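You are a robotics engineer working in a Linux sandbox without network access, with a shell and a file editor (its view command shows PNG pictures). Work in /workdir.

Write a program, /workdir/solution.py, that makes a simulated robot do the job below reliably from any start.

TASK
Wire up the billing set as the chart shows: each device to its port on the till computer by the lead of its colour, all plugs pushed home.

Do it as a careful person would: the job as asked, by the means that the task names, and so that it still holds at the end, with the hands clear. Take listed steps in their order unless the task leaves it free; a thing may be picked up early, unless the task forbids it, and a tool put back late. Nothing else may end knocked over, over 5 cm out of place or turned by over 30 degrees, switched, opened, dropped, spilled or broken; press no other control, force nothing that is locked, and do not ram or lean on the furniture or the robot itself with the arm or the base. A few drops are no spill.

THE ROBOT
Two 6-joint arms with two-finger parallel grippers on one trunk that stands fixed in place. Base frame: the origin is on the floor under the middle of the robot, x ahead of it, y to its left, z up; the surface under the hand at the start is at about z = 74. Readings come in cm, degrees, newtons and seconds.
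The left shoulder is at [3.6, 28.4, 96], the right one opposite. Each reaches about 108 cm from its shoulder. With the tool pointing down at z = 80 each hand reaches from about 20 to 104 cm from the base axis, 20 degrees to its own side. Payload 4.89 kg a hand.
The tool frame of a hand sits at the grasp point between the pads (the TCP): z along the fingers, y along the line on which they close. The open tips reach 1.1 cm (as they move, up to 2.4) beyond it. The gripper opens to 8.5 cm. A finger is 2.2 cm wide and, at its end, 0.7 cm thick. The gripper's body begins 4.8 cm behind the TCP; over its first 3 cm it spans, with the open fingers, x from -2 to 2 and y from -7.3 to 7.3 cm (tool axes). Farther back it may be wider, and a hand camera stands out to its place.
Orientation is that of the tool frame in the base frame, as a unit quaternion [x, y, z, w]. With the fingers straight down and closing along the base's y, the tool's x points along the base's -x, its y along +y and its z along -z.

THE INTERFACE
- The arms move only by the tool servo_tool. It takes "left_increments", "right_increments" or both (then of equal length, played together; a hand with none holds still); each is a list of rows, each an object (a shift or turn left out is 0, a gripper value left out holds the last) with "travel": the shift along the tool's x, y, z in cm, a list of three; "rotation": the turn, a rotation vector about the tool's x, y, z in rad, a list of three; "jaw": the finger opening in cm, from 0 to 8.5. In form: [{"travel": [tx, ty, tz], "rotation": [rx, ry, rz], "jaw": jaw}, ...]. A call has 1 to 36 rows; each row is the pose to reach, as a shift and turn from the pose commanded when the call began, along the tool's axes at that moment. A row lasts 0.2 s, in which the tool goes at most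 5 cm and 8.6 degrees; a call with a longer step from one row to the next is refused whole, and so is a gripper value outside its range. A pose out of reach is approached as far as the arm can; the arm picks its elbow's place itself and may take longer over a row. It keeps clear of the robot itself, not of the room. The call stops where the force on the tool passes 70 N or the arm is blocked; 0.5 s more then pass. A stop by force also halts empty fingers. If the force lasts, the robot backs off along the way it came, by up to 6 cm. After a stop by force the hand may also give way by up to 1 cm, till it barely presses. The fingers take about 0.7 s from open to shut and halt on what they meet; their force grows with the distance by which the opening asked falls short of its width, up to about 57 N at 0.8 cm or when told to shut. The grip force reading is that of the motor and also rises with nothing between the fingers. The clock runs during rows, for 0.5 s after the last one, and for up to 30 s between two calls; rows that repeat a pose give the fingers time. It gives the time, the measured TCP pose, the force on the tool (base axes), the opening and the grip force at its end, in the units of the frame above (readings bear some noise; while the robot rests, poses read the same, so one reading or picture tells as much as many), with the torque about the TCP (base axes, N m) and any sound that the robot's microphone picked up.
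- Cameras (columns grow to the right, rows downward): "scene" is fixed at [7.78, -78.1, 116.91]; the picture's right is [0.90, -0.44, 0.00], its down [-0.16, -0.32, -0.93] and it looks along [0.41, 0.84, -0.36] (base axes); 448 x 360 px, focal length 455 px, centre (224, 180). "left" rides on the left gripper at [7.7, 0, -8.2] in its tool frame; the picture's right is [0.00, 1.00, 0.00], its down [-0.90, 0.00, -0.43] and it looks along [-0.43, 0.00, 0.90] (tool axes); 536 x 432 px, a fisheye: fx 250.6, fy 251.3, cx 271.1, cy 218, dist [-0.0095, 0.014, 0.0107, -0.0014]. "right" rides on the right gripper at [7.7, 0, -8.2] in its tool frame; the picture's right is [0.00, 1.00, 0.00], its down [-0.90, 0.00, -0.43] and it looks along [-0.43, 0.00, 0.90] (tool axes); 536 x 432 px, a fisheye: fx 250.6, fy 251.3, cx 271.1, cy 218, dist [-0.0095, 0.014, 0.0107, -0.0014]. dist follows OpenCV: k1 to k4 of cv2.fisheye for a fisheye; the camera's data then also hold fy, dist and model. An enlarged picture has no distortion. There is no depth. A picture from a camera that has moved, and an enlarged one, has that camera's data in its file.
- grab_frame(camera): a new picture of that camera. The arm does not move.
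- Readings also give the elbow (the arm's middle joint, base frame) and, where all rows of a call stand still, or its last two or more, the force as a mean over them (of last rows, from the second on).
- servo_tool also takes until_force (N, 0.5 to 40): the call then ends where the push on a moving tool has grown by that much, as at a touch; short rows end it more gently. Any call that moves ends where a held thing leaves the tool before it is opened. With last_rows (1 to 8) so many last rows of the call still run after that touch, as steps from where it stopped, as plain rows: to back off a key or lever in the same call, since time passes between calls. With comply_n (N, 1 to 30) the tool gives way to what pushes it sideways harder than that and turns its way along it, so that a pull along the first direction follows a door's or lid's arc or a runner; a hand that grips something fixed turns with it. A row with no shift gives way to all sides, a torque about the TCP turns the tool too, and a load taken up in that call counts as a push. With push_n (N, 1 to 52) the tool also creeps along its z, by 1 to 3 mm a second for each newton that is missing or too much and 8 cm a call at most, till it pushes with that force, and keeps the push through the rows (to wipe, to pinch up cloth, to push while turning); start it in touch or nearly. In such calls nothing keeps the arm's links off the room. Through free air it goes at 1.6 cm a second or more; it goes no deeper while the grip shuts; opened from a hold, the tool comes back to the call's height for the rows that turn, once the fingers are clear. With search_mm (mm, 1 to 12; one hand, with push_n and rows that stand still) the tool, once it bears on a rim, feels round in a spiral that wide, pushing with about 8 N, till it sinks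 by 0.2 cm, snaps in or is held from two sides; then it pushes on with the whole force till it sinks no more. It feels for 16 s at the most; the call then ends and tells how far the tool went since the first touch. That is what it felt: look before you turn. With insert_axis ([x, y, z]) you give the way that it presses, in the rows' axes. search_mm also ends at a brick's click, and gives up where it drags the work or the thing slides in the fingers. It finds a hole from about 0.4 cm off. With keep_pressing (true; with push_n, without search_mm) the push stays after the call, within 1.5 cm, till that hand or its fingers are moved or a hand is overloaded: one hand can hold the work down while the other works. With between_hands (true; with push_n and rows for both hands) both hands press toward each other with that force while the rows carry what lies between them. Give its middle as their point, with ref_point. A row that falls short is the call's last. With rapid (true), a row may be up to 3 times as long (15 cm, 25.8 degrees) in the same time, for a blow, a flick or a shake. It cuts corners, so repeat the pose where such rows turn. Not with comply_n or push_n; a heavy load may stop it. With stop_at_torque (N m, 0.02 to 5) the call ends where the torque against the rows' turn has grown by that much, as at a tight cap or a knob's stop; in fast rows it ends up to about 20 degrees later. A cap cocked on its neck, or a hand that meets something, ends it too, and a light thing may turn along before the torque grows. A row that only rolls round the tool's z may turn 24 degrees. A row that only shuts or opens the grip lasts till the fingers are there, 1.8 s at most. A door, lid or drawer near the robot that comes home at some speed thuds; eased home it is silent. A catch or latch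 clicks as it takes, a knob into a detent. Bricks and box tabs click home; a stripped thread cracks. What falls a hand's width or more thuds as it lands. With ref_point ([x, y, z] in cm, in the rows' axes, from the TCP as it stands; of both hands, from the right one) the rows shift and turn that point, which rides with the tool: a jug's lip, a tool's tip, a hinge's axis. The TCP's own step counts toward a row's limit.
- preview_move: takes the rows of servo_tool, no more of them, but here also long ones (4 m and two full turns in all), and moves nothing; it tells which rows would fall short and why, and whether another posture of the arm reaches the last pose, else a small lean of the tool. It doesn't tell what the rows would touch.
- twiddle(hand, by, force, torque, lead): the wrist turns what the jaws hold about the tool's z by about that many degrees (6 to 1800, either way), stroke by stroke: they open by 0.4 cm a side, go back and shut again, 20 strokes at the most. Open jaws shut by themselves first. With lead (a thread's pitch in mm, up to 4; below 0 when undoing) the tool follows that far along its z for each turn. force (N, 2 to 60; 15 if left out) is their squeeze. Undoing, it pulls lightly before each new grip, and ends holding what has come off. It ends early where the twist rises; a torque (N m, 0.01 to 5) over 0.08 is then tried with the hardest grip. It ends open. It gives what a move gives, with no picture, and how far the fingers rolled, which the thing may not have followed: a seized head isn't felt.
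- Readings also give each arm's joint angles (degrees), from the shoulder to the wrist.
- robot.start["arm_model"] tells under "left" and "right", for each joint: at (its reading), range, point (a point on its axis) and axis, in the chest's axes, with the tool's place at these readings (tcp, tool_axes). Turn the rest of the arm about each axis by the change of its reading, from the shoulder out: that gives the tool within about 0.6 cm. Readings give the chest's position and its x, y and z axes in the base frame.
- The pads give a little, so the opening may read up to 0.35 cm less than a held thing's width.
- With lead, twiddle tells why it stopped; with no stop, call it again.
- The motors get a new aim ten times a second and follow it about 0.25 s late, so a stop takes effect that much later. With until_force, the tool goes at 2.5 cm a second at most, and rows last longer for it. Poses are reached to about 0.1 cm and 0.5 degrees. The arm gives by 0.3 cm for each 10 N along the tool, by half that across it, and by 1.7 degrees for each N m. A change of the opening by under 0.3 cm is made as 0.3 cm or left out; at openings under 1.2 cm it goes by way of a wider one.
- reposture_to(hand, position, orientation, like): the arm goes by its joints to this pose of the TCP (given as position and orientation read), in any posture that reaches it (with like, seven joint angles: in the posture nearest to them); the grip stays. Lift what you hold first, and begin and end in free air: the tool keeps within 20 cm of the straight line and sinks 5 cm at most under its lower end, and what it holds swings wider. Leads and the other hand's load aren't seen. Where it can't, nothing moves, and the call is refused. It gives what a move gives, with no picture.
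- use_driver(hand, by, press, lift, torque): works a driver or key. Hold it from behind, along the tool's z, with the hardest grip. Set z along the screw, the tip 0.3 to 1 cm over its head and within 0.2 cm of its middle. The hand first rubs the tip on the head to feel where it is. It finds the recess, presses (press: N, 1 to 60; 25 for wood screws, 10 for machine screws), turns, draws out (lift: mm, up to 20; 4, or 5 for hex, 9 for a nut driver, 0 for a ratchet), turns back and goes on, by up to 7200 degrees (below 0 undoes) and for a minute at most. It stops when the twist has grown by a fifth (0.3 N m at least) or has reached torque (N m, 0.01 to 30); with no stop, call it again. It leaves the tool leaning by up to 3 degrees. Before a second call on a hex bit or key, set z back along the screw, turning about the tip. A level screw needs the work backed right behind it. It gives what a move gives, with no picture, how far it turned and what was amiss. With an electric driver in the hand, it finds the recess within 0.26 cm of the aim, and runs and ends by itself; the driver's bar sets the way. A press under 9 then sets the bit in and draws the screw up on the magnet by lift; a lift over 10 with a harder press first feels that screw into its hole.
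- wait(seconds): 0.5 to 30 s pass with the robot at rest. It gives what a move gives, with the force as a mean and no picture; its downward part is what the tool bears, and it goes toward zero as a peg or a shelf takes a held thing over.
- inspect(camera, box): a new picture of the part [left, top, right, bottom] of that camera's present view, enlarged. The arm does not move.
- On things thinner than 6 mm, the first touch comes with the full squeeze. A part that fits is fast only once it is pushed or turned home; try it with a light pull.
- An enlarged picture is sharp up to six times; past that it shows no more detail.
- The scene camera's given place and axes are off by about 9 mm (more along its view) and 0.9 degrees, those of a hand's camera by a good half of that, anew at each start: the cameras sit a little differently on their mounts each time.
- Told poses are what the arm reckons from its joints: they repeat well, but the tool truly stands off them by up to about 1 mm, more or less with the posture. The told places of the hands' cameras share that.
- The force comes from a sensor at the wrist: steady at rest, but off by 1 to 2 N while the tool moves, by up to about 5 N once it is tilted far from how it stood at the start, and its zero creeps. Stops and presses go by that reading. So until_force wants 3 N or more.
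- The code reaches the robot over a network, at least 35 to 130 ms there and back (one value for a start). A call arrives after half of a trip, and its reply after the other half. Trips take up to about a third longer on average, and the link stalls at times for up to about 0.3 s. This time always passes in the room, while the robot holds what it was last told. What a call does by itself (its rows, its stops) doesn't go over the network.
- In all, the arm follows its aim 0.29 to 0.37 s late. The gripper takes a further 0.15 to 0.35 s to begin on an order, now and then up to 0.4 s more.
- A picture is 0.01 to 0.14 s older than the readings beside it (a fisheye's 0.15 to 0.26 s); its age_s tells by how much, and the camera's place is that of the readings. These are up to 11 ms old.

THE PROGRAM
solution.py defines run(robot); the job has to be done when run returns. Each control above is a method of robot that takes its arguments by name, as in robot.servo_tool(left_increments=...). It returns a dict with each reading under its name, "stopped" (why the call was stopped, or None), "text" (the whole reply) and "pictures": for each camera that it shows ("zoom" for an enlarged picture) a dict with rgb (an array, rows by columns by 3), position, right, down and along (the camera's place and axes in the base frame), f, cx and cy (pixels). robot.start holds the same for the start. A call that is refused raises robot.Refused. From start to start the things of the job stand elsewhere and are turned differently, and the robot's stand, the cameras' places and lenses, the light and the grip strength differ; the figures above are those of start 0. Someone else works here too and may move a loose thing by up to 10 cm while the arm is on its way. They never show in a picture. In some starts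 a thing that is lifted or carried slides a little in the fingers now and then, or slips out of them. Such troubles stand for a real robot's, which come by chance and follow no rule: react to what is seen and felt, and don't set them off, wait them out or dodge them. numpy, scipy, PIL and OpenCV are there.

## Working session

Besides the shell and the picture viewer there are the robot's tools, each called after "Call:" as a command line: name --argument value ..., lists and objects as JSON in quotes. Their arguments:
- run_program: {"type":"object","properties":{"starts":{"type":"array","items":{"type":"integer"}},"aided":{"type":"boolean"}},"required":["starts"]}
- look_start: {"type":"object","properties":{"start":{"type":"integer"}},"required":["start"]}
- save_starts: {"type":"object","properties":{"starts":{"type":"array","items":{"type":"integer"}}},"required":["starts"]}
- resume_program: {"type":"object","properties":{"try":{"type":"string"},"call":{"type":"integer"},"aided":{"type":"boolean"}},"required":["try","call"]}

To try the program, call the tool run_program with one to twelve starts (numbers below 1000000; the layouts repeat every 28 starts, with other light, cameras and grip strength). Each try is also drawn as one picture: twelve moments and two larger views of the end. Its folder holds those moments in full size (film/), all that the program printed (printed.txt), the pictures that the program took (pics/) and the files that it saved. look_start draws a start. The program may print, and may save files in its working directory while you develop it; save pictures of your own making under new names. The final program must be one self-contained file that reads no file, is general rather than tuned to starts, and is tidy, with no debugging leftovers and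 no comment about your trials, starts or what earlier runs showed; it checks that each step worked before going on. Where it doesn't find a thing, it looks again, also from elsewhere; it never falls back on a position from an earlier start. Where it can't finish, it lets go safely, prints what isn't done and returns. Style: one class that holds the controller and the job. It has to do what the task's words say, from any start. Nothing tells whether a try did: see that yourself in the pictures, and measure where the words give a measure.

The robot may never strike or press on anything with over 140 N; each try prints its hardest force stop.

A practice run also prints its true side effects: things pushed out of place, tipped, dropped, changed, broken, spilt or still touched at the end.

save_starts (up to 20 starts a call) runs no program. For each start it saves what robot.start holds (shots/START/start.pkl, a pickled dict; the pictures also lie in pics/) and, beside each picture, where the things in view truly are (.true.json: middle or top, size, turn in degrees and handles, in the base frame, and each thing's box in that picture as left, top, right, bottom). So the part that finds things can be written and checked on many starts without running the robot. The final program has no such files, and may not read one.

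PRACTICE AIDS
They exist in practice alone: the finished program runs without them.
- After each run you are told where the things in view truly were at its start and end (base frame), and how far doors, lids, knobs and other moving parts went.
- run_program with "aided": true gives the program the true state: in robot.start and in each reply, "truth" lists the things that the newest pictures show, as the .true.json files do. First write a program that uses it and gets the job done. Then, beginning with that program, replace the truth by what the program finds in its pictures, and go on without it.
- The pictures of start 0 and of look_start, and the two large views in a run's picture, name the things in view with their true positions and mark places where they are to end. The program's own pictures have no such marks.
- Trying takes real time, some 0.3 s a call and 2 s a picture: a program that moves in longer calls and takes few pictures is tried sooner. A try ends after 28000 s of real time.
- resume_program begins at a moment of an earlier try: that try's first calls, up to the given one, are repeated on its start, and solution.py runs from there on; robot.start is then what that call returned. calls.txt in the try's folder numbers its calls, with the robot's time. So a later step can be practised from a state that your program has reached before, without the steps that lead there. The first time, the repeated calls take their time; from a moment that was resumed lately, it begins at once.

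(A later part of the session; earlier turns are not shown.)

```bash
            self.release(dict.fromkeys(goals, width + 1.4))
            return False
        for hand, place in places.items():
            if not cable:
                self.note_grip(hand, located(place, TABLE_Z + PLUG[colour][1] / 2, [0, 0, 0]))
        return True

    def shut(self, hands):
        self.move({hand: self.aim[hand] for hand in hands}, dict.fromkeys(hands, 0.0), hold=3, touching=True)

    def note_grip(self, hand, centre):
        """Remember where in the hand a plug sits that lay level with its centre at a point."""
        position, axes = self.pose(hand)
        self.grips[hand] = np.r_[(centre - position) @ hand_axes(axes) * (1, 0, 1), 0]

    def release(self, openings):
        """Open the hands by so much and lift them off."""
        for hand in openings:
            self.grips.pop(hand, None)
        self.move({hand: self.aim[hand] for hand in openings}, openings, hold=2, touching=True)
        self.move({hand: raised(self.aim[hand], 2) for hand in openings}, step=1, hold=0)
        self.convey({hand: (self.at_height(hand, 90)[0] - hand_axes(self.aim[hand][1])[:, 0], self.aim[hand][1])
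                     for hand in openings})

    def tug(self, colour):
        """Draw a lead across the table to where its plugs can be taken."""
        plan = self.plan_tug(colour) if colour in self.courses else None
        self.note("tug", colour, plan)
        if plan is None or not self.take(colour, {plan[0]: plan[1]}, plan[2]):
            return False
        hand, place, width, target = plan
        position, axes = self.aim[hand]
        self.move({hand: (position + 1.8 * UP, axes)}, step=1, hold=0)
        self.move({hand: (position + np.r_[(target - place)[:2], 1.8], axes)}, step=1.2, hold=0)
        self.move({hand: self.at_height(hand, position[2] + 0.3)}, step=0.5, until_force=6)
        self.release({hand: width + 1.4})
        return True

    def lay_down(self, colour, hand):
        """Put the plug that a hand holds on a free spot of the table nearby."""
        here, width = self.aim[hand][0], PLUG[colour][0]
        spots = [np.array([here[0] + x, here[1] + y, 0.0]) for x in range(-14, 1) for y in range(-8, 9)]
        spots = [spot for spot in spots if self.on_counter(spot) and self.can_take(hand, spot, width, 3)]
        self.note("LAY DOWN", colour, hand, self.grips[hand])
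        if spots:
            spot = min(spots, key=lambda spot: np.linalg.norm(spot[:2] - here[:2])
                       + 8 * crowding(self.masks, self.grid, colour, spot, width))
            self.convey({hand: raised(grasp_pose(spot, 0), 5)})
        self.move({hand: self.at_height(hand, TABLE_Z + FINGERTIP + 0.5)}, step=0.5, until_force=4)
        self.release({hand: width + 1.4})

    def lift_out(self, colour):
        """Lift the held lead, and draw it out from under the loops of the leads already wired."""
        if len(self.grips) == 2:
            self.convey({hand: raised(self.aim[hand], 3.5) for hand in HANDS})
        loops = self.loops()
        over = [other for other in self.covers(colour) if other in loops]
        hooks = {hand: [other for other in loops
                        if cv2.pointPolygonTest(loops[other], self.aim[hand][0][:2].tolist(), False) > 0]
                 for hand in self.grips}
        self.note("lift", colour, self.covers(colour), hooks)
        if len(self.grips) == 2 and over:
            clear = min([loops[other][:, 0].min() - 5 for other in over] + [self.counter[0] - 20])
            clear = max(clear, 26, self.counter[0] - 27)
            x = {hand: min(self.aim[hand][0][0], self.counter[0] - 8 if hooks[hand] else clear) for hand in HANDS}
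            half = np.sqrt((LEAD_SPAN - 1.6) ** 2 - (x["left"] - x["right"]) ** 2) / 2
            across = np.degrees(np.arctan2(2 * half, x["left"] - x["right"]))
            middle = np.clip(np.mean([self.aim[hand][0][1] for hand in HANDS]),
                             0.9 * (26 - x["right"]), 0.9 * (x["left"] - 26))
            self.convey({hand: (np.array([x[hand], middle + SIDE[hand] * half, self.aim[hand][0][2]]),
                                tool_axes(across + 90 * (SIDE[hand] - 1), TILT)) for hand in HANDS},
                        until_force=5)
        if self.grips:
            front = min(place[0] for place in self.places.values()) - 8
            low = any(hooks.values()) or set(self.covers(colour)) - set(over)
            self.convey({hand: (np.array([min(self.aim[hand][0][0], front), self.aim[hand][0][1], 84 if low else 87]),
                                self.aim[hand][1]) for hand in self.grips})

    # ----- plugging -----

    def present(self, colour, end, hand):
        """Bring a hand's plug over the place before a socket, and the other hand out of its way."""
        socket, other = self.socket(colour, end), OTHER[hand]
        aside = self.parked(other)
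        if other in self.grips:
            aside = np.array([self.counter[0] - 10, socket[1] + SIDE[other] * 27, 84]), tool_axes(0, TILT)
        self.convey({hand: raised(plugging_pose(socket, self.grips[hand], 7), 6.5), other: aside})

    def sight(self, colour, end, hand, gap, reach):
        """Hold the plug this far before its socket and see where both are; tells whether it did."""
        socket = self.socket(colour, end)
        pose = plugging_pose(socket, self.grips[hand], gap)
        if not self.move({hand: pose}, step=2, hold=2) or hand not in self.grips:
            return False
        view = self.look(hand, located(socket, SOCKET_Z, [-gap / 2 - 1.2, 0, 0.3]), 70)
        score, place = find_rim(view, socket, colour, reach)
        shade = label_shade(view, place)
        label = min(COLOURS, key=lambda other: np.linalg.norm(shade - self.shades[hand][other]))
        grip = fit_grip(view, self.grips[hand], colour)
        if score < 0.8 or label != colour or reach > 1: self.note("rim", colour, end, score, label, (place - socket)[:2], grip - self.grips[hand])  # dev
        if score < 0.3 or label != colour:
            return False
        self.set_socket(colour, end, place)
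        if (abs(grip - self.grips[hand]) > (0.3, 1, 0.15, 2.5)).any():
            self.grips[hand] = grip
        return True

    def push(self, colour, end, hand, gap, lift):
        """Push the plug in from this gap, step by step, till it snaps home.

        A light device slides back to the rail behind it first.
        """
        socket = self.socket(colour, end)
        ahead = heading(socket[2])
        home, axes = raised(plugging_pose(socket, self.grips[hand], 0), lift)
        if not self.move({hand: (home - gap * ahead, axes)}, step=1, hold=2):
            return False
        home = home + self.aim[hand][0] - self.pose(hand)[0]
        rest, load, snapped, moved, slid = self.force(hand), 0.0, False, True, 0.0
        trace = []  # dev
        while moved and load < 50 and gap > -14 and not snapped and hand in self.grips:
            gap -= 0.45 if load < 6 else 0.25
            moved = self.move({hand: (home - gap * ahead, axes)}, step=0.25, touching=True)
            load, depth = (rest - self.force(hand)) @ ahead, (self.pose(hand)[0] - home) @ ahead
            snapped = "snap" in self.reading["text"]
            if load < 12:
                slid = max(depth + 0.5, 0)
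            trace.append(f"{depth:.1f}:{load:.0f}")  # dev
        self.note("push" if snapped else "PUSH FAILED", colour, end, lift, " ".join(trace), (self.force(hand) - rest)[1:])
        self.set_socket(colour, end, socket + slid * ahead)
        back = (self.pose(hand)[0] - home) @ ahead if snapped else slid - PLUG[colour][2] - 1.5
        self.move({hand: (home + back * ahead, axes)}, step=0.3, touching=True)
        return snapped

    def is_held_well(self, colour, end, hand):
        """Whether the plug sits so in the fingers that they leave it room to go home."""
        ahead, _, up, pitch = self.grips[hand]
        return ahead > -0.2 and -3.0 < up < -1.3 and -20 < pitch < 16

    def plug_in(self, colour, end, hand):
        """Put the plug that a hand holds into a socket, and let go of it there."""
        tip = PLUG[colour][2]
        self.present(colour, end, hand)
        for lift in (0, 0, 0.2, -0.2):
            if hand not in self.grips:
                return False
            if not (self.sight(colour, end, hand, tip + 3.5, 1.5) and self.sight(colour, end, hand, tip + 1.3, 0.5)):
                if hand in self.grips and self.find_again(hand, colour, end) and hand in self.grips:
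                    self.present(colour, end, hand)
            elif not self.is_held_well(colour, end, hand):
                return False
            elif self.push(colour, end, hand, tip + 0.5, lift):
                self.filled.add((colour, end))
                self.leave(colour, end, hand)
                return True
        return False

    def leave(self, colour, end, hand):
        """Let go of a seated plug; the printer is first drawn aside by it if the reader needs room."""
        excess = self.printer_excess()
        if (colour, end) == ("blue", "device") and ("red", "device") not in self.filled and excess > 0.3:
            shift = min(excess, 2.5) * heading(self.places["blue"][2] + 90)
            self.move({hand: (self.aim[hand][0] + shift, self.aim[hand][1])}, step=0.25, touching=True)
            self.places["blue"] = self.places["blue"] + shift
        self.release({hand: PLUG[colour][0] + 0.8})

    def take_seated(self, colour, end, hand, gap):
        """Close a hand on a plug that sticks in its socket, this far from home."""
        centre = located(self.socket(colour, end), SOCKET_Z, [-BODY / 2 - gap, 0, 0])
        pose = raised(grasp_pose([*centre[:2], self.socket(colour, end)[2]], 0), SOCKET_Z - TABLE_Z - 0.3)
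        width = PLUG[colour][0]
        self.move({hand: (pose[0] + (-3, 0, 12), pose[1]), OTHER[hand]: self.parked(OTHER[hand])}, {hand: width + 1.1})
        self.move({hand: (pose[0] + (-0.4, 0, 2.5), pose[1])}, step=1.5)
        if self.move({hand: pose}, step=0.5, until_force=8):
            self.shut([hand])
        self.note("take seated", colour, end, gap, self.width(hand))
        if abs(self.width(hand) - width) > 0.2:
            self.release({hand: width + 0.8})
            return False
        self.note_grip(hand, centre)
        return True

    def wire(self, colour):
        """One go at a lead: free it, or take its loose plugs and put them in."""
        handles = self.hands_for(colour, self.plugs[colour])
        if handles is None:
            return self.tug(colour)
        if not self.take(colour, handles, PLUG[colour][0]):
            return False
        self.lift_out(colour)
        for hand in (DEVICE_HAND[colour], OTHER[DEVICE_HAND[colour]]):
            if hand in self.grips:
                end = self.open_ends(colour)[0 if hand == DEVICE_HAND[colour] else -1]
                if not self.plug_in(colour, end, hand) and hand in self.grips:
                    self.lay_down(colour, hand)
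        return not self.open_ends(colour)

    def check(self, colour, end):
        """See whether a plug is home; one that isn't is pushed again or counted as loose."""
        hand, best = DEVICE_HAND[colour], (0, 0)
        for yaw in (0, 22, -22):
            socket = self.socket(colour, end)
            target = located(socket, LABEL_Z, [0, 0, 0])
            self.move({hand: viewpoint(target, 21, socket[2] + yaw, 16), OTHER[hand]: self.parked(OTHER[hand])},
                      {hand: 8.5}, hold=2)
            view = self.look(hand, target - (1, 0, 1), 50)
            place = find_labels(view, socket, (1.5, 1.5), {colour: 0}, self.shades[hand], turns=(0,))[1]
            place, misfit = fit_labels(view, place, {colour: 0})
            score, gap = plug_gap(view, np.r_[place[:2], socket[2]], colour)
            self.note("check", colour, end, place - socket, misfit, score, gap)
            if misfit < 0.08:
                if score > 0.25 and gap < 0.4:
                    return True
                best = max(best, (score, gap))
        if best[0] > 0.25 and self.take_seated(colour, end, hand, best[1]):
            if self.push(colour, end, hand, best[1], 0):
                self.leave(colour, end, hand)
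                return False
            if hand in self.grips:
                self.lay_down(colour, hand)
        self.filled.remove((colour, end))
        return False

    def work(self):
        """Wire one lead after another, the least awkward first, till all plugs are seen to be home."""
        self.find_counter()
        for hand in HANDS:
            self.calibrate(hand)
        shifts = itertools.cycle(((3, 6), (-3, -6), (0, 0)))
        shift = (0, 0)
        for _ in range(16):
            self.find_set()
            if len(self.filled) == 2 * len(COLOURS):
                if all([self.check(*key) for key in sorted(self.filled, key=lambda key: -self.socket(*key)[1])]):
                    return True
                continue
            if self.printer_excess() > 0.8 and ("blue", "device") in self.filled and ("red", "device") not in self.filled:
                if self.take_seated("blue", "device", "left", 0):
                    self.leave("blue", "device", "left")
            self.survey(shift)
            ready = [colour for colour in COLOURS if self.plugs[colour] and colour in self.places]
            self.note("trouble", {colour[0]: self.trouble(colour) for colour in ready})
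            colour = min(ready, key=self.trouble, default=None)
            if colour is None or not self.wire(colour):
                shift = next(shifts)
                if colour is not None:
                    self.setbacks[colour] += 1
        return False

    def run(self):
        """Do the job, take the hands away, and tell what is left undone."""
        try:
            done = self.work()
        except (RuntimeError, self.robot.Refused) as error:
            done = False
            print(f"Stopped: {error}")
        for hand in list(self.grips):
            self.move({hand: self.at_height(hand, TABLE_Z + FINGERTIP + 0.5)}, step=0.5, until_force=4)
            self.release({hand: 3.5})
        self.move({hand: self.at_height(hand, 102) for hand in HANDS})
        self.move({hand: self.parked(hand) for hand in HANDS})
        for colour in COLOURS:
            for end in self.open_ends(colour):
                print(f"Not done: the {colour} lead is not in the {DEVICE[colour] if end == 'device' else end}.")
        if not done and len(self.filled) == 2 * len(COLOURS):
            print("Not done: some plugs could not be seen to be home.")
E
cat > src/z_dev.py <<'E'


import pickle, sys, time, traceback
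np.set_printoptions(precision=2, suppress=True, linewidth=220)


class Tap:
    def __init__(s, robot):
        s.r, s.start, s.n, s.truth, s.Refused = robot, robot.start, 0, None, robot.Refused
    def __getattr__(s, name):
        def call(**kw):
            s.n += 1
            r = getattr(s.r, name)(**kw)
            if r.get('truth'): s.truth = r['truth']
            return r
        return call


def fmt(w):
    if isinstance(w, (float, np.floating)): return f'{w:.2f}'
    if isinstance(w, (list, tuple)): return '(' + ' '.join(map(fmt, w)) + ')'
    if isinstance(w, dict): return '{' + ' '.join(f'{k}:{fmt(v)}' for k, v in w.items()) + '}'
    return str(w)


class Dev(Wiring):
    def __init__(s, robot):
        s.log = open('log.txt', 'w'); s.views = []
        super().__init__(Tap(robot))
    def note(s, *words):
        s.log.write(f"[{s.robot.n} {s.reading['clock']:.0f}s] " + ' '.join(map(fmt, words)) + '\n'); s.log.flush()
    def look(s, hand, target, half):
        v = super().look(hand, target, half)
        m = {k: x for k, x in v.items() if k != 'rgb'}
        L = sys._getframe(1).f_locals
        f = sys._getframe(1)
        while f.f_code.co_name.startswith('<'): f = f.f_back
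        m.update(n=s.robot.n, tag=f.f_code.co_name, hand=hand, target=target, mount=s.mount[hand], truth=s.robot.truth,
                 places=dict(s.places), counter=s.counter, filled=set(s.filled), grips=dict(s.grips), grip=s.grips.get(hand), end=L.get('end'), width=s.width(hand), shades=s.shades[hand], colour=L.get('colour'), shift=f.f_locals.get('shift'), setbacks=dict(s.setbacks))
        s.views.append(m); pickle.dump(s.views, open('views.pkl', 'wb'))
        return v
    def move(s, goals, *a, **k):
        held = set(s.grips)
        ok = super().move(goals, *a, **k)
        f = sys._getframe(1)
        while f.f_code.co_name in ('convey', 'shut'): f = f.f_back
        if held - set(s.grips): s.note('LOST', held - set(s.grips), f.f_code.co_name)
        if not ok: s.note('SHORT', f.f_code.co_name, (s.reading['stopped'] or '')[11:75], {h: (g[0] - s.pose(h)[0], s.force(h)) for h, g in goals.items()})
        elif f.f_code.co_name not in ('push', 'leave') and max(np.linalg.norm(s.force(h)) for h in HANDS) > 7: s.note('FORCE', f.f_code.co_name, [s.force(h) for h in HANDS])
        if 'heard' in s.reading and f.f_code.co_name != 'push': s.note('HEARD', f.f_code.co_name, s.reading['heard'])
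        return ok


def run(robot):
    w = Dev(robot)
    try: w.run()
    except Exception: w.note('CRASH', traceback.format_exc())
    w.note('END', len(w.filled))
E
python3 - <<'E'
import re
s=open('/workdir/res.py').read()
s=s.replace("st=dict(till=v['till'],counter=v['counter'],filled=v['filled'],devices=v['devices'],","st=dict(places=v['places'],counter=v['counter'],filled=v['filled'],setbacks=v['setbacks'],").replace("grips={v['hand']:v['grip']} if v['grip'] is not None else {})","grips=v['grips'])")
open('/workdir/res.py','w').write(s)
s=open('/workdir/dv.py').read()
s=s.replace("G[...,1]>t[1]-3","G[...,1]>t[1]-3+(a.get('shift') or (0,0))[1]")
open('/workdir/dv.py','w').write(s)
E
./mk.sh; python3 -m pyflakes solution.py 2>/dev/null | head; python3 - <<'E'
exec(open('/workdir/dv.py').read())
for v in load('/workdir/runs/013_start0','sight')[:20]:
    c=v['colour']; s=beside(v['till'],PORTS[c]) if v['end']=='till' else v['devices'][c]
    sc,p=find_rim(v,s,c,1.5); sh=label_shade(v,p); d={o:round(float(np.linalg.norm(sh-v['shades'][o])),2) for o in COLOURS}
    print(c,sorted(d.items(),key=lambda x:x[1])[:2],fit_grip(v,v['grip'],c)-v['grip'])
E
```

```text
green [('green', 0.24), ('white', 0.69)] [-0.12  0.   -0.05  0.62]
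green [('green', 0.26), ('white', 0.71)] [-0.14  0.   -0.08  1.35]
green [('green', 0.22), ('white', 0.71)] [-0.03  0.   -0.15  6.94]
green [('green', 0.34), ('white', 0.82)] [-0.05  0.   -0.17  9.28]
blue [('blue', 0.15), ('white', 0.56)] [ 0.02  0.   -0.06  3.47]
blue [('blue', 0.27), ('white', 0.68)] [-0.04  0.   -0.05  2.53]
blue [('blue', 0.15), ('white', 0.56)] [-0.02  0.   -0.02 -0.27]
blue [('blue', 0.3), ('white', 0.71)] [-0.04  0.   -0.01 -0.05]
white [('white', 0.01), ('blue', 0.37)] [-0.23 -0.   -0.03  2.62]
white [('white', 0.03), ('blue', 0.35)] [-0.26 -0.    0.04 -0.34]
white [('white', 0.02), ('blue', 0.41)] [-0.15  0.    0.09 -0.99]
white [('white', 0.04), ('blue', 0.38)] [-0.16  0.    0.1  -1.14]
yellow [('yellow', 0.1), ('green', 1.37)] [-0.26 -0.    0.03 -0.68]
yellow [('yellow', 0.2), ('green', 1.11)] [-0.28 -0.    0.06 -0.57]
yellow [('yellow', 0.05), ('green', 1.23)] [-0.06  0.   -0.02  1.16]
yellow [('yellow', 0.03), ('green', 1.22)] [-0.04  0.   -0.07  2.12]
red [('red', 0.19), ('white', 0.71)] [ 0.03  0.   -0.04  1.56]
red [('red', 0.26), ('white', 0.78)] [ 0.06  0.   -0.07  1.71]
red [('red', 0.18), ('white', 0.7)] [0.   0.   0.03 0.87]
red [('red', 0.25), ('white', 0.77)] [ 0.04  0.   -0.02  1.  ]
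```

Call:
run_program --starts '[0,1,2,3,4,5,6,7,8,9,10,11]' --aided true

```text
start 0: the program ran to its end; ended at 362 s after 296 calls; force stops 0; side effects: none; picture: runs/016_start0/film.png
truly, at the start (base frame, cm): blue lead middle [42.8, 2.9, 74.3]; blue plug middle [37.6, 24.1, 74.5], turned 5.0 degrees; blue plug middle [48.9, -18.2, 74.5], turned -166.0 degrees; red lead middle [26.8, -5.5, 74.3]; red plug middle [27.2, 16.6, 74.5], turned -1.0 degrees; red plug middle [26.6, -27.6, 74.5], turned 179.0 degrees; green lead middle [39.9, -1.7, 74.4]; green plug middle [45.4, 19.6, 74.6], turned -15.0 degrees; green plug middle [39.6, -23.1, 74.6], turned -164.0 degrees; yellow lead middle [31.8, -3.5, 74.3]; yellow plug middle [31.6, 18.8, 74.7], turned 1.0 degrees; yellow plug middle [32.0, -25.8, 74.7], turned -179.0 degrees; white lead middle [37.0, -7.2, 74.3]; white plug middle [37.2, 14.9, 74.6], turned -1.0 degrees; white plug middle [36.8, -29.3, 74.6], turned 179.0 degrees; bar code reader middle [59.2, 15.8, 80.7], turned -90.0 degrees
truly, at the end (base frame, cm): blue lead middle [43.2, 11.9, 74.9]; blue plug middle [49.7, 28.4, 76.2], turned -90.0 degrees; blue plug middle [50.1, 4.2, 76.2], turned -90.0 degrees; red lead middle [40.3, 13.9, 75.0]; red plug middle [53.1, 15.9, 76.2], turned -91.0 degrees; red plug middle [50.1, 8.3, 76.2], turned -90.0 degrees; green lead middle [40.4, -10.4, 74.8]; green plug middle [50.1, -3.8, 76.1], turned -90.0 degrees; green plug middle [53.1, -14.9, 76.2], turned -89.0 degrees; yellow lead middle [39.3, -16.4, 75.1]; yellow plug middle [50.3, -7.8, 76.2], turned -90.0 degrees; yellow plug middle [51.3, -23.5, 76.2], turned -90.0 degrees; white lead middle [43.5, -13.6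, 75.3]; white plug middle [50.1, 0.2, 76.2], turned -89.0 degrees; white plug middle [50.6, -31.0, 76.2], turned -92.0 degrees; slotted upright middle [53.5, 40.8, 86.2], turned -90.0 degrees

start 1: the program ran to its end; ended at 840 s after 671 calls; force stops 11, the hardest at 108 N; side effects: bw till tipped; bw till was pushed out of place; picture: runs/016_start1/film.png
truly, at the start (base frame, cm): blue lead middle [40.9, 0.7, 74.3]; blue plug middle [40.6, 22.8, 74.5], turned 1.0 degrees; blue plug middle [41.3, -21.4, 74.5], turned -179.0 degrees; red lead middle [27.7, -7.7, 74.3]; red plug middle [26.7, 14.4, 74.5], turned 3.0 degrees; red plug middle [28.9, -29.8, 74.5], turned -177.0 degrees; green lead middle [46.3, -7.5, 74.3]; green plug middle [49.1, 14.4, 74.6], turned -7.0 degrees; green plug middle [43.7, -29.5, 74.6], turned 173.0 degrees; yellow lead middle [29.1, 8.3, 74.3]; yellow plug middle [27.8, 30.6, 74.7], turned 3.0 degrees; yellow plug middle [30.3, -13.9, 74.7], turned -177.0 degrees; white lead middle [35.5, 1.3, 74.3]; white plug middle [34.8, 23.4, 74.6], turned 2.0 degrees; white plug middle [36.1, -20.8, 74.6], turned -178.0 degrees; price display middle [59.2, -14.9, 83.0], turned -90.0 degrees
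truly, at the end (base frame, cm): blue lead middle [44.7, -1.5, 83.7]; blue plug middle [49.2, 14.1, 76.3], turned -29.0 degrees; blue plug middle [46.2, -5.0, 88.1], turned -123.0 degrees; red lead middle [43.4, -4.3, 85.7]; red plug middle [51.5, 5.5, 76.2], turned -50.0 degrees; red plug middle [48.3, -1.7, 88.2], turned -123.0 degrees; green lead middle [36.7, -15.1, 88.9]; green plug middle [41.7, -11.8, 88.2], turned -123.0 degrees; green plug middle [44.7, -18.0, 76.3], turned -77.0 degrees; yellow lead middle [36.4, -13.9, 74.7]; yellow plug middle [40.2, 2.7, 74.7], turned -53.0 degrees; yellow plug middle [51.3, -23.5, 76.2], turned -90.0 degrees; white lead middle [38.6, -12.9, 74.7]; white plug middle [39.0, 4.7, 74.7], turned -93.0 degrees; white plug middle [50.3, -29.1, 76.1], turned -101.0 degrees; slotted upright middle [53.5, 40.8, 86.2], turned -90.0 degrees
Not done: the white lead is not in the till.
Not done: the yellow lead is not in the till.

start 2: the program ran to its end; ended at 490 s after 401 calls; force stops 0; side effects: none; picture: runs/016_start2/film.png
truly, at the start (base frame, cm): blue lead middle [50.8, 13.8, 74.3]; blue plug middle [48.1, 35.7, 74.5], turned 7.0 degrees; blue plug middle [53.5, -8.1, 74.5], turned -173.0 degrees; red lead middle [31.9, -0.9, 74.3]; red plug middle [30.8, 21.2, 74.5], turned 3.0 degrees; red plug middle [33.2, -22.9, 74.5], turned -177.0 degrees; green lead middle [50.8, 3.7, 74.3]; green plug middle [47.9, 25.6, 74.6], turned 8.0 degrees; green plug middle [54.0, -18.2, 74.6], turned -171.0 degrees; yellow lead middle [36.4, 11.6, 74.3]; yellow plug middle [37.0, 33.9, 74.7], turned -2.0 degrees; yellow plug middle [35.8, -10.7, 74.7], turned 178.0 degrees; white lead middle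 [42.5, -2.6, 74.3]; white plug middle [38.6, 19.2, 74.6], turned 10.0 degrees; white plug middle [46.4, -24.3, 74.6], turned -170.0 degrees; price display middle [64.2, -9.9, 83.0], turned -90.0 degrees
truly, at the end (base frame, cm): blue lead middle [44.8, 21.7, 74.9]; blue plug middle [54.8, 33.3, 76.2], turned -90.0 degrees; blue plug middle [55.0, 9.2, 76.2], turned -91.0 degrees; red lead middle [45.2, 18.5, 75.1]; red plug middle [58.1, 20.9, 76.2], turned -92.0 degrees; red plug middle [55.0, 13.2, 76.2], turned -89.0 degrees; green lead middle [43.4, -1.4, 74.4]; green plug middle [47.4, 20.0, 74.6], turned -14.0 degrees; green plug middle [47.7, -21.6, 74.7], turned -143.0 degrees; yellow lead middle [44.3, -11.2, 75.1]; yellow plug middle [55.3, -2.8, 76.2], turned -91.0 degrees; yellow plug middle [56.3, -18.4, 76.2], turned -90.0 degrees; white lead middle [40.6, -2.9, 74.3]; white plug middle [34.4, 18.3, 74.6], turned 11.0 degrees; white plug middle [46.4, -24.2, 74.7], turned -170.0 degrees; back panel middle [46.7, 50.3, 79.4], turned -90.0 degrees
Not done: the white lead is not in the power supply.
Not done: the white lead is not in the till.
Not done: the green lead is not in the display.
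Not done: the green lead is not in the till.

start 3: the program ran to its end; ended at 455 s after 341 calls; force stops 0; side effects: none; picture: runs/016_start3/film.png
truly, at the start (base frame, cm): blue lead middle [43.1, 2.3, 74.3]; blue plug middle [38.2, 23.6, 74.5], turned 9.0 degrees; blue plug middle [47.9, -19.0, 74.5], turned -177.0 degrees; red lead middle [26.6, -13.8, 74.3]; red plug middle [26.5, 8.3, 74.5], turned 0.0 degrees; red plug middle [26.9, -35.9, 74.5], turned -180.0 degrees; green lead middle [43.4, -8.4, 74.4]; green plug middle [43.5, 13.6, 74.6], turned 6.0 degrees; green plug middle [44.8, -30.3, 74.6], turned -172.0 degrees; yellow lead middle [30.9, 0.6, 74.3]; yellow plug middle [31.7, 22.9, 74.7], turned -2.0 degrees; yellow plug middle [30.1, -21.6, 74.7], turned 178.0 degrees; white lead middle [37.1, -9.2, 74.3]; white plug middle [36.2, 12.9, 74.6], turned 2.0 degrees; white plug middle [37.9, -31.3, 74.6], turned -178.0 degrees; receipt printer middle [55.1, 21.5, 79.3], turned -93.0 degrees
truly, at the end (base frame, cm): blue lead middle [42.7, 6.7, 75.2]; blue plug middle [47.3, 23.7, 76.2], turned -92.0 degrees; blue plug middle [50.1, -0.8, 76.2], turned -90.0 degrees; red lead middle [40.2, 8.6, 75.2]; red plug middle [53.1, 10.9, 76.2], turned -92.0 degrees; red plug middle [50.1, 3.2, 76.3], turned -90.0 degrees; green lead middle [41.3, -12.7, 75.3]; green plug middle [50.1, -8.8, 76.2], turned -89.0 degrees; green plug middle [52.8, -19.9, 76.1], turned -90.0 degrees; yellow lead middle [39.3, -21.3, 75.0]; yellow plug middle [50.3, -12.8, 76.2], turned -90.0 degrees; yellow plug middle [51.3, -28.3, 76.2], turned -90.0 degrees; white lead middle [44.4, -18.8, 75.0]; white plug middle [50.1, -4.8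, 76.2], turned -89.0 degrees; white plug middle [50.5, -37.1, 76.2], turned -91.0 degrees; slotted upright middle [53.5, 35.8, 86.2], turned -90.0 degrees

start 4: the program ran to its end; ended at 509 s after 400 calls; force stops 0; side effects: none; picture: runs/016_start4/film.png
truly, at the start (base frame, cm): blue lead middle [47.6, 15.5, 74.4]; blue plug middle [37.6, 35.1, 74.5], turned -148.0 degrees; blue plug middle [55.2, -5.2, 74.5], turned 19.0 degrees; red lead middle [33.2, -3.9, 74.3]; red plug middle [31.0, 18.1, 74.5], turned 10.0 degrees; red plug middle [34.2, -26.0, 74.5], turned -179.0 degrees; green lead middle [43.6, 7.5, 74.5]; green plug middle [49.8, 28.2, 74.6], turned -5.0 degrees; green plug middle [29.9, -8.7, 74.6], turned 113.0 degrees; yellow lead middle [34.1, 9.4, 74.4]; yellow plug middle [34.4, 31.6, 74.7], turned -1.0 degrees; yellow plug middle [35.2, -12.9, 74.8], turned -175.0 degrees; white lead middle [38.8, -1.4, 74.3]; white plug middle [37.9, 20.8, 74.6], turned 2.0 degrees; white plug middle [39.7, -23.4, 74.6], turned -178.0 degrees; slotted upright middle [58.5, 45.8, 86.2], turned -90.0 degrees
truly, at the end (base frame, cm): blue lead middle [44.6, 21.1, 75.1]; blue plug middle [54.6, 33.3, 76.2], turned 90.0 degrees; blue plug middle [55.1, 9.2, 76.2], turned 90.0 degrees; red lead middle [45.3, 18.8, 75.1]; red plug middle [58.1, 20.8, 76.2], turned -91.0 degrees; red plug middle [55.1, 13.2, 76.2], turned -90.0 degrees; green lead middle [48.6, -9.5, 75.1]; green plug middle [55.1, 1.2, 76.2], turned -89.0 degrees; green plug middle [58.1, -9.9, 76.2], turned -91.0 degrees; yellow lead middle [44.4, -9.7, 74.8]; yellow plug middle [55.2, -2.8, 76.2], turned -90.0 degrees; yellow plug middle [56.3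, -18.4, 76.2], turned -90.0 degrees; white lead middle [46.9, -10.7, 75.3]; white plug middle [55.1, 5.2, 76.1], turned -89.0 degrees; white plug middle [55.6, -26.2, 76.2], turned -89.0 degrees; back panel middle [46.7, 50.3, 79.4], turned -90.0 degrees

start 5: the program ran to its end; ended at 527 s after 416 calls; force stops 0; side effects: none; picture: runs/016_start5/film.png
truly, at the start (base frame, cm): blue lead middle [46.9, -6.8, 74.3]; blue plug middle [45.4, 15.2, 74.5], turned 4.0 degrees; blue plug middle [48.3, -28.9, 74.5], turned -176.0 degrees; red lead middle [27.5, -16.9, 74.3]; red plug middle [28.7, 5.2, 74.5], turned -3.0 degrees; red plug middle [26.5, -38.9, 74.5], turned 177.0 degrees; green lead middle [44.4, -18.9, 74.3]; green plug middle [44.0, 3.2, 74.6], turned 2.0 degrees; green plug middle [44.3, -41.0, 74.6], turned 179.0 degrees; yellow lead middle [34.5, -8.9, 74.3]; yellow plug middle [32.2, 13.2, 74.7], turned -1.0 degrees; yellow plug middle [38.0, -30.9, 74.7], turned -174.0 degrees; white lead middle [36.1, -5.9, 74.4]; white plug middle [38.2, 16.1, 74.6], turned -5.0 degrees; white plug middle [33.8, -27.9, 74.6], turned -179.0 degrees; bar code reader middle [59.1, 5.8, 80.7], turned -90.0 degrees
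truly, at the end (base frame, cm): blue lead middle [39.8, -6.3, 74.3]; blue plug middle [40.0, 14.7, 74.5], turned -21.0 degrees; blue plug middle [47.6, -26.5, 74.5], turned -154.0 degrees; red lead middle [40.2, 3.4, 75.1]; red plug middle [52.9, 5.7, 76.1], turned -92.0 degrees; red plug middle [50.1, -1.8, 76.3], turned -89.0 degrees; green lead middle [40.4, -20.7, 74.9]; green plug middle [50.1, -13.8, 76.2], turned -91.0 degrees; green plug middle [53.0, -24.9, 76.1], turned -89.0 degrees; yellow lead middle [39.5, -24.3, 75.1]; yellow plug middle [50.3, -17.7, 76.2], turned -91.0 degrees; yellow plug middle [51.3, -33.4, 76.2], turned -90.0 degrees; white lead middle [35.1, -6.2, 74.4]; white plug middle [37.8, 15.7, 74.6], turned -14.0 degrees; white plug middle [32.9, -28.2, 74.6], turned 170.0 degrees; slotted upright middle [53.5, 30.8, 86.2], turned -90.0 degrees
Not done: the blue lead is not in the printer.
Not done: the blue lead is not in the till.
Not done: the white lead is not in the power supply.
Not done: the white lead is not in the till.

start 6: the program ran to its end; ended at 403 s after 319 calls; force stops 0; side effects: none; picture: runs/016_start6/film.png
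truly, at the start (base frame, cm): blue lead middle [44.5, 4.8, 74.3]; blue plug middle [40.6, 26.5, 74.5], turned 9.0 degrees; blue plug middle [48.2, -16.9, 74.5], turned -171.0 degrees; red lead middle [27.3, -6.8, 74.3]; red plug middle [27.0, 15.3, 74.5], turned 1.0 degrees; red plug middle [27.8, -28.9, 74.5], turned -179.0 degrees; green lead middle [44.1, -1.3, 74.4]; green plug middle [45.5, 20.3, 74.6], turned 12.0 degrees; green plug middle [42.2, -22.6, 74.6], turned -170.0 degrees; yellow lead middle [32.3, 7.5, 74.3]; yellow plug middle [34.5, 29.7, 74.7], turned -6.0 degrees; yellow plug middle [30.1, -14.7, 74.7], turned 174.0 degrees; white lead middle [44.6, -5.5, 74.3]; white plug middle [40.9, 16.3, 74.6], turned 9.0 degrees; white plug middle [47.7, -27.5, 74.6], turned -171.0 degrees; power supply middle [57.3, -31.8, 76.4], turned -87.0 degrees
truly, at the end (base frame, cm): blue lead middle [42.4, 11.2, 74.9]; blue plug middle [47.1, 28.0, 76.2], turned -89.0 degrees; blue plug middle [50.1, 4.2, 76.2], turned -90.0 degrees; red lead middle [40.3, 13.6, 75.2]; red plug middle [53.1, 15.9, 76.2], turned -90.0 degrees; red plug middle [50.1, 8.3, 76.3], turned -90.0 degrees; green lead middle [40.3, -10.6, 74.8]; green plug middle [50.1, -3.8, 76.1], turned -90.0 degrees; green plug middle [53.0, -15.0, 76.2], turned -87.0 degrees; yellow lead middle [39.3, -16.3, 75.1]; yellow plug middle [50.2, -7.7, 76.2], turned -90.0 degrees; yellow plug middle [51.3, -23.4, 76.2], turned -90.0 degrees; white lead middle [43.8, -14.1, 75.3]; white plug middle [50.0, 0.2, 76.3], turned -89.0 degrees; white plug middle [50.5, -32.0, 76.2], turned -90.0 degrees; slotted upright middle [53.5, 40.8, 86.2], turned -90.0 degrees

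start 7: the program ran to its end; ended at 462 s after 354 calls; force stops 1, the hardest at 70 N; side effects: none; picture: runs/016_start7/film.png
truly, at the start (base frame, cm): blue lead middle [37.8, 5.8, 74.3]; blue plug middle [37.3, 27.9, 74.5], turned 1.0 degrees; blue plug middle [38.2, -16.2, 74.5], turned -179.0 degrees; red lead middle [29.8, -4.8, 74.3]; red plug middle [28.6, 17.3, 74.5], turned 3.0 degrees; red plug middle [31.1, -26.8, 74.5], turned -177.0 degrees; green lead middle [46.6, -7.7, 74.3]; green plug middle [48.2, 14.3, 74.6], turned -4.0 degrees; green plug middle [45.1, -29.8, 74.6], turned 176.0 degrees; yellow lead middle [27.4, 6.2, 74.3]; yellow plug middle [26.6, 28.5, 74.7], turned 2.0 degrees; yellow plug middle [28.2, -16.0, 74.7], turned -178.0 degrees; white lead middle [41.3, -4.1, 74.3]; white plug middle [42.2, 18.0, 74.6], turned -2.0 degrees; white plug middle [40.4, -26.2, 74.6], turned 178.0 degrees; price display middle [59.2, -14.9, 83.0], turned -90.0 degrees
truly, at the end (base frame, cm): blue lead middle [39.3, 16.7, 74.9]; blue plug middle [49.3, 28.6, 76.2], turned -92.0 degrees; blue plug middle [49.5, 5.0, 76.2], turned -89.0 degrees; red lead middle [40.2, 14.7, 75.1]; red plug middle [53.0, 16.1, 76.2], turned -88.0 degrees; red plug middle [50.0, 9.2, 76.2], turned -95.0 degrees; green lead middle [39.7, -10.5, 74.8]; green plug middle [49.1, -2.8, 76.2], turned -94.0 degrees; green plug middle [51.8, -15.1, 76.1], turned -87.0 degrees; yellow lead middle [45.4, -5.6, 76.4]; yellow plug middle [48.9, -6.7, 76.2], turned -97.0 degrees; yellow plug middle [50.7, -20.9, 76.2], turned -107.0 degrees; white lead middle [42.1, -15.1, 75.3]; white plug middle [49.3, 1.1, 76.1], turned -92.0 degrees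; white plug middle [50.6, -31.3, 76.2], turned -91.0 degrees; slotted upright middle [53.5, 40.8, 86.2], turned -90.0 degrees

start 8: the program ran to its end; ended at 870 s after 638 calls; force stops 0; side effects: none; picture: runs/016_start8/film.png
truly, at the start (base frame, cm): blue lead middle [47.9, -1.9, 74.3]; blue plug middle [45.7, 20.0, 74.5], turned 6.0 degrees; blue plug middle [51.3, -23.7, 74.6], turned -172.0 degrees; red lead middle [33.4, -10.8, 74.3]; red plug middle [30.6, 11.1, 74.5], turned 8.0 degrees; red plug middle [36.4, -32.7, 74.5], turned -172.0 degrees; green lead middle [50.1, -13.2, 74.3]; green plug middle [53.4, 8.6, 74.6], turned -8.0 degrees; green plug middle [47.9, -35.2, 74.6], turned 177.0 degrees; yellow lead middle [48.1, -2.7, 74.4]; yellow plug middle [52.7, 18.8, 74.7], turned -3.0 degrees; yellow plug middle [44.7, -24.4, 74.7], turned -177.0 degrees; white lead middle [39.4, -10.9, 74.3]; white plug middle [37.9, 11.2, 74.6], turned 4.0 degrees; white plug middle [40.7, -32.9, 74.6], turned -176.0 degrees; bar code reader middle [64.2, 10.8, 80.7], turned -90.0 degrees
truly, at the end (base frame, cm): blue lead middle [47.1, 8.0, 74.9]; blue plug middle [54.8, 23.4, 76.2], turned -89.0 degrees; blue plug middle [55.0, -1.0, 76.2], turned -86.0 degrees; red lead middle [45.4, 8.8, 74.9]; red plug middle [58.1, 10.8, 76.2], turned -90.0 degrees; red plug middle [55.1, 3.2, 76.2], turned -90.0 degrees; green lead middle [48.8, -9.7, 75.1]; green plug middle [55.1, -8.8, 76.2], turned -90.0 degrees; green plug middle [58.1, -19.9, 76.2], turned -91.0 degrees; yellow lead middle [48.0, -15.1, 75.0]; yellow plug middle [55.2, -12.8, 76.2], turned -91.0 degrees; yellow plug middle [56.3, -28.4, 76.2], turned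 -91.0 degrees; white lead middle [42.3, -24.7, 74.8]; white plug middle [47.2, -10.6, 75.1], turned -118.0 degrees; white plug middle [55.6, -36.3, 76.2], turned -90.0 degrees; back panel middle [46.7, 40.3, 79.4], turned -90.0 degrees
Not done: the white lead is not in the till.

start 9: the program ran to its end; ended at 419 s after 308 calls; force stops 0; side effects: none; picture: runs/016_start9/film.png
truly, at the start (base frame, cm): blue lead middle [44.0, 1.6, 74.3]; blue plug middle [40.4, 23.4, 74.5], turned 8.0 degrees; blue plug middle [47.6, -20.1, 74.5], turned -171.0 degrees; red lead middle [27.7, -6.2, 74.3]; red plug middle [25.6, 15.8, 74.5], turned 6.0 degrees; red plug middle [29.9, -28.2, 74.5], turned -174.0 degrees; green lead middle [43.3, -7.5, 74.3]; green plug middle [43.1, 14.5, 74.6], turned -3.0 degrees; green plug middle [44.6, -29.6, 74.6], turned -178.0 degrees; yellow lead middle [32.3, 4.9, 74.3]; yellow plug middle [33.5, 27.1, 74.7], turned -3.0 degrees; yellow plug middle [31.0, -17.4, 74.7], turned 177.0 degrees; white lead middle [37.2, -1.8, 74.3]; white plug middle [35.8, 20.3, 74.6], turned 4.0 degrees; white plug middle [38.5, -23.9, 74.6], turned -176.0 degrees; price display middle [59.2, -14.9, 83.0], turned -90.0 degrees
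truly, at the end (base frame, cm): blue lead middle [43.3, 11.7, 75.0]; blue plug middle [49.8, 28.3, 76.2], turned -89.0 degrees; blue plug middle [50.0, 4.2, 76.1], turned -89.0 degrees; red lead middle [40.2, 12.2, 75.0]; red plug middle [53.1, 15.8, 76.2], turned -90.0 degrees; red plug middle [50.0, 8.2, 76.2], turned -89.0 degrees; green lead middle [40.4, -10.3, 74.8]; green plug middle [50.1, -3.8, 76.1], turned -90.0 degrees; green plug middle [53.1, -14.9, 76.2], turned -90.0 degrees; yellow lead middle [39.3, -16.5, 75.1]; yellow plug middle [50.3, -7.8, 76.2], turned -90.0 degrees; yellow plug middle [51.1, -23.6, 76.2], turned -89.0 degrees; white lead middle [43.5, -13.7, 75.3]; white plug middle [50.1, 0.2, 76.2], turned -90.0 degrees; white plug middle [50.5, -31.4, 76.2], turned -92.0 degrees; slotted upright middle [53.5, 40.8, 86.2], turned -90.0 degrees

start 10: the program ran to its end; ended at 485 s after 356 calls; force stops 0; side effects: none; picture: runs/016_start10/film.png
truly, at the start (base frame, cm): blue lead middle [42.1, 17.5, 74.3]; blue plug middle [38.6, 39.4, 74.5], turned 9.0 degrees; blue plug middle [45.6, -4.3, 74.5], turned -171.0 degrees; red lead middle [26.5, 4.8, 74.3]; red plug middle [25.7, 26.9, 74.5], turned 2.0 degrees; red plug middle [27.5, -17.2, 74.5], turned -178.0 degrees; green lead middle [48.5, 5.0, 74.3]; green plug middle [51.0, 27.0, 74.6], turned -6.0 degrees; green plug middle [46.3, -17.0, 74.6], turned 174.0 degrees; yellow lead middle [31.5, 14.1, 74.3]; yellow plug middle [33.9, 36.3, 74.7], turned -6.0 degrees; yellow plug middle [29.2, -8.0, 74.7], turned 174.0 degrees; white lead middle [37.9, 6.2, 74.3]; white plug middle [36.6, 28.3, 74.6], turned 3.0 degrees; white plug middle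 [39.0, -15.9, 74.6], turned -177.0 degrees; price display middle [59.2, -4.9, 83.0], turned -90.0 degrees
truly, at the end (base frame, cm): blue lead middle [41.5, 22.3, 74.8]; blue plug middle [46.4, 38.5, 76.2], turned -94.0 degrees; blue plug middle [50.1, 13.9, 76.2], turned -89.0 degrees; red lead middle [40.4, 23.7, 75.0]; red plug middle [53.1, 25.8, 76.2], turned -90.0 degrees; red plug middle [50.1, 18.0, 76.2], turned -90.0 degrees; green lead middle [41.5, -0.6, 75.1]; green plug middle [50.0, 6.0, 76.2], turned -90.0 degrees; green plug middle [51.4, -7.7, 76.2], turned -71.0 degrees; yellow lead middle [39.3, -6.9, 75.0]; yellow plug middle [50.2, 2.0, 76.2], turned -90.0 degrees; yellow plug middle [51.2, -13.8, 76.2], turned -87.0 degrees; white lead middle [43.3, -3.6, 75.1]; white plug middle [50.0, 10.0, 76.1], turned -92.0 degrees; white plug middle [50.5, -21.2, 76.2], turned -94.0 degrees; slotted upright middle [53.5, 50.8, 86.2], turned -90.0 degrees

start 11: the program ran to its end; ended at 511 s after 372 calls; force stops 0; side effects: none; picture: runs/016_start11/film.png
truly, at the start (base frame, cm): blue lead middle [51.6, 17.7, 74.3]; blue plug middle [54.2, 39.3, 74.5], turned -3.0 degrees; blue plug middle [42.4, -1.4, 74.6], turned 136.0 degrees; red lead middle [39.5, 6.5, 74.3]; red plug middle [38.0, 28.4, 74.5], turned 0.0 degrees; red plug middle [40.9, -15.4, 74.5], turned 179.0 degrees; green lead middle [52.6, 3.1, 74.4]; green plug middle [54.5, 24.9, 74.6], turned -12.0 degrees; green plug middle [52.6, -19.0, 74.6], turned 178.0 degrees; yellow lead middle [42.1, 14.2, 74.4]; yellow plug middle [45.0, 36.2, 74.7], turned -8.0 degrees; yellow plug middle [38.3, -7.7, 74.7], turned 174.0 degrees; white lead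 middle [51.2, 9.4, 74.3]; white plug middle [50.8, 31.5, 74.6], turned -1.0 degrees; white plug middle [47.2, -11.1, 74.7], turned 142.0 degrees; receipt printer middle [65.1, 37.0, 79.3], turned -93.0 degrees
truly, at the end (base frame, cm): blue lead middle [53.6, 22.6, 74.9]; blue plug middle [59.7, 38.9, 76.2], turned -93.0 degrees; blue plug middle [60.1, 14.2, 76.2], turned -89.0 degrees; red lead middle [50.3, 24.1, 75.1]; red plug middle [63.1, 26.3, 76.2], turned -91.0 degrees; red plug middle [60.1, 18.3, 76.3], turned -90.0 degrees; green lead middle [51.3, 3.5, 75.2]; green plug middle [60.1, 6.2, 76.2], turned -91.0 degrees; green plug middle [63.1, -4.9, 76.2], turned -89.0 degrees; yellow lead middle [49.3, -6.1, 74.8]; yellow plug middle [60.3, 2.2, 76.2], turned -90.0 degrees; yellow plug middle [61.3, -13.7, 76.2], turned -90.0 degrees; white lead middle [53.4, -3.6, 75.5]; white plug middle [60.1, 10.3, 76.2], turned -92.0 degrees; white plug middle [60.5, -21.4, 76.2], turned -95.0 degrees; price fence middle [38.0, 55.3, 76.1], turned -90.0 degrees
```

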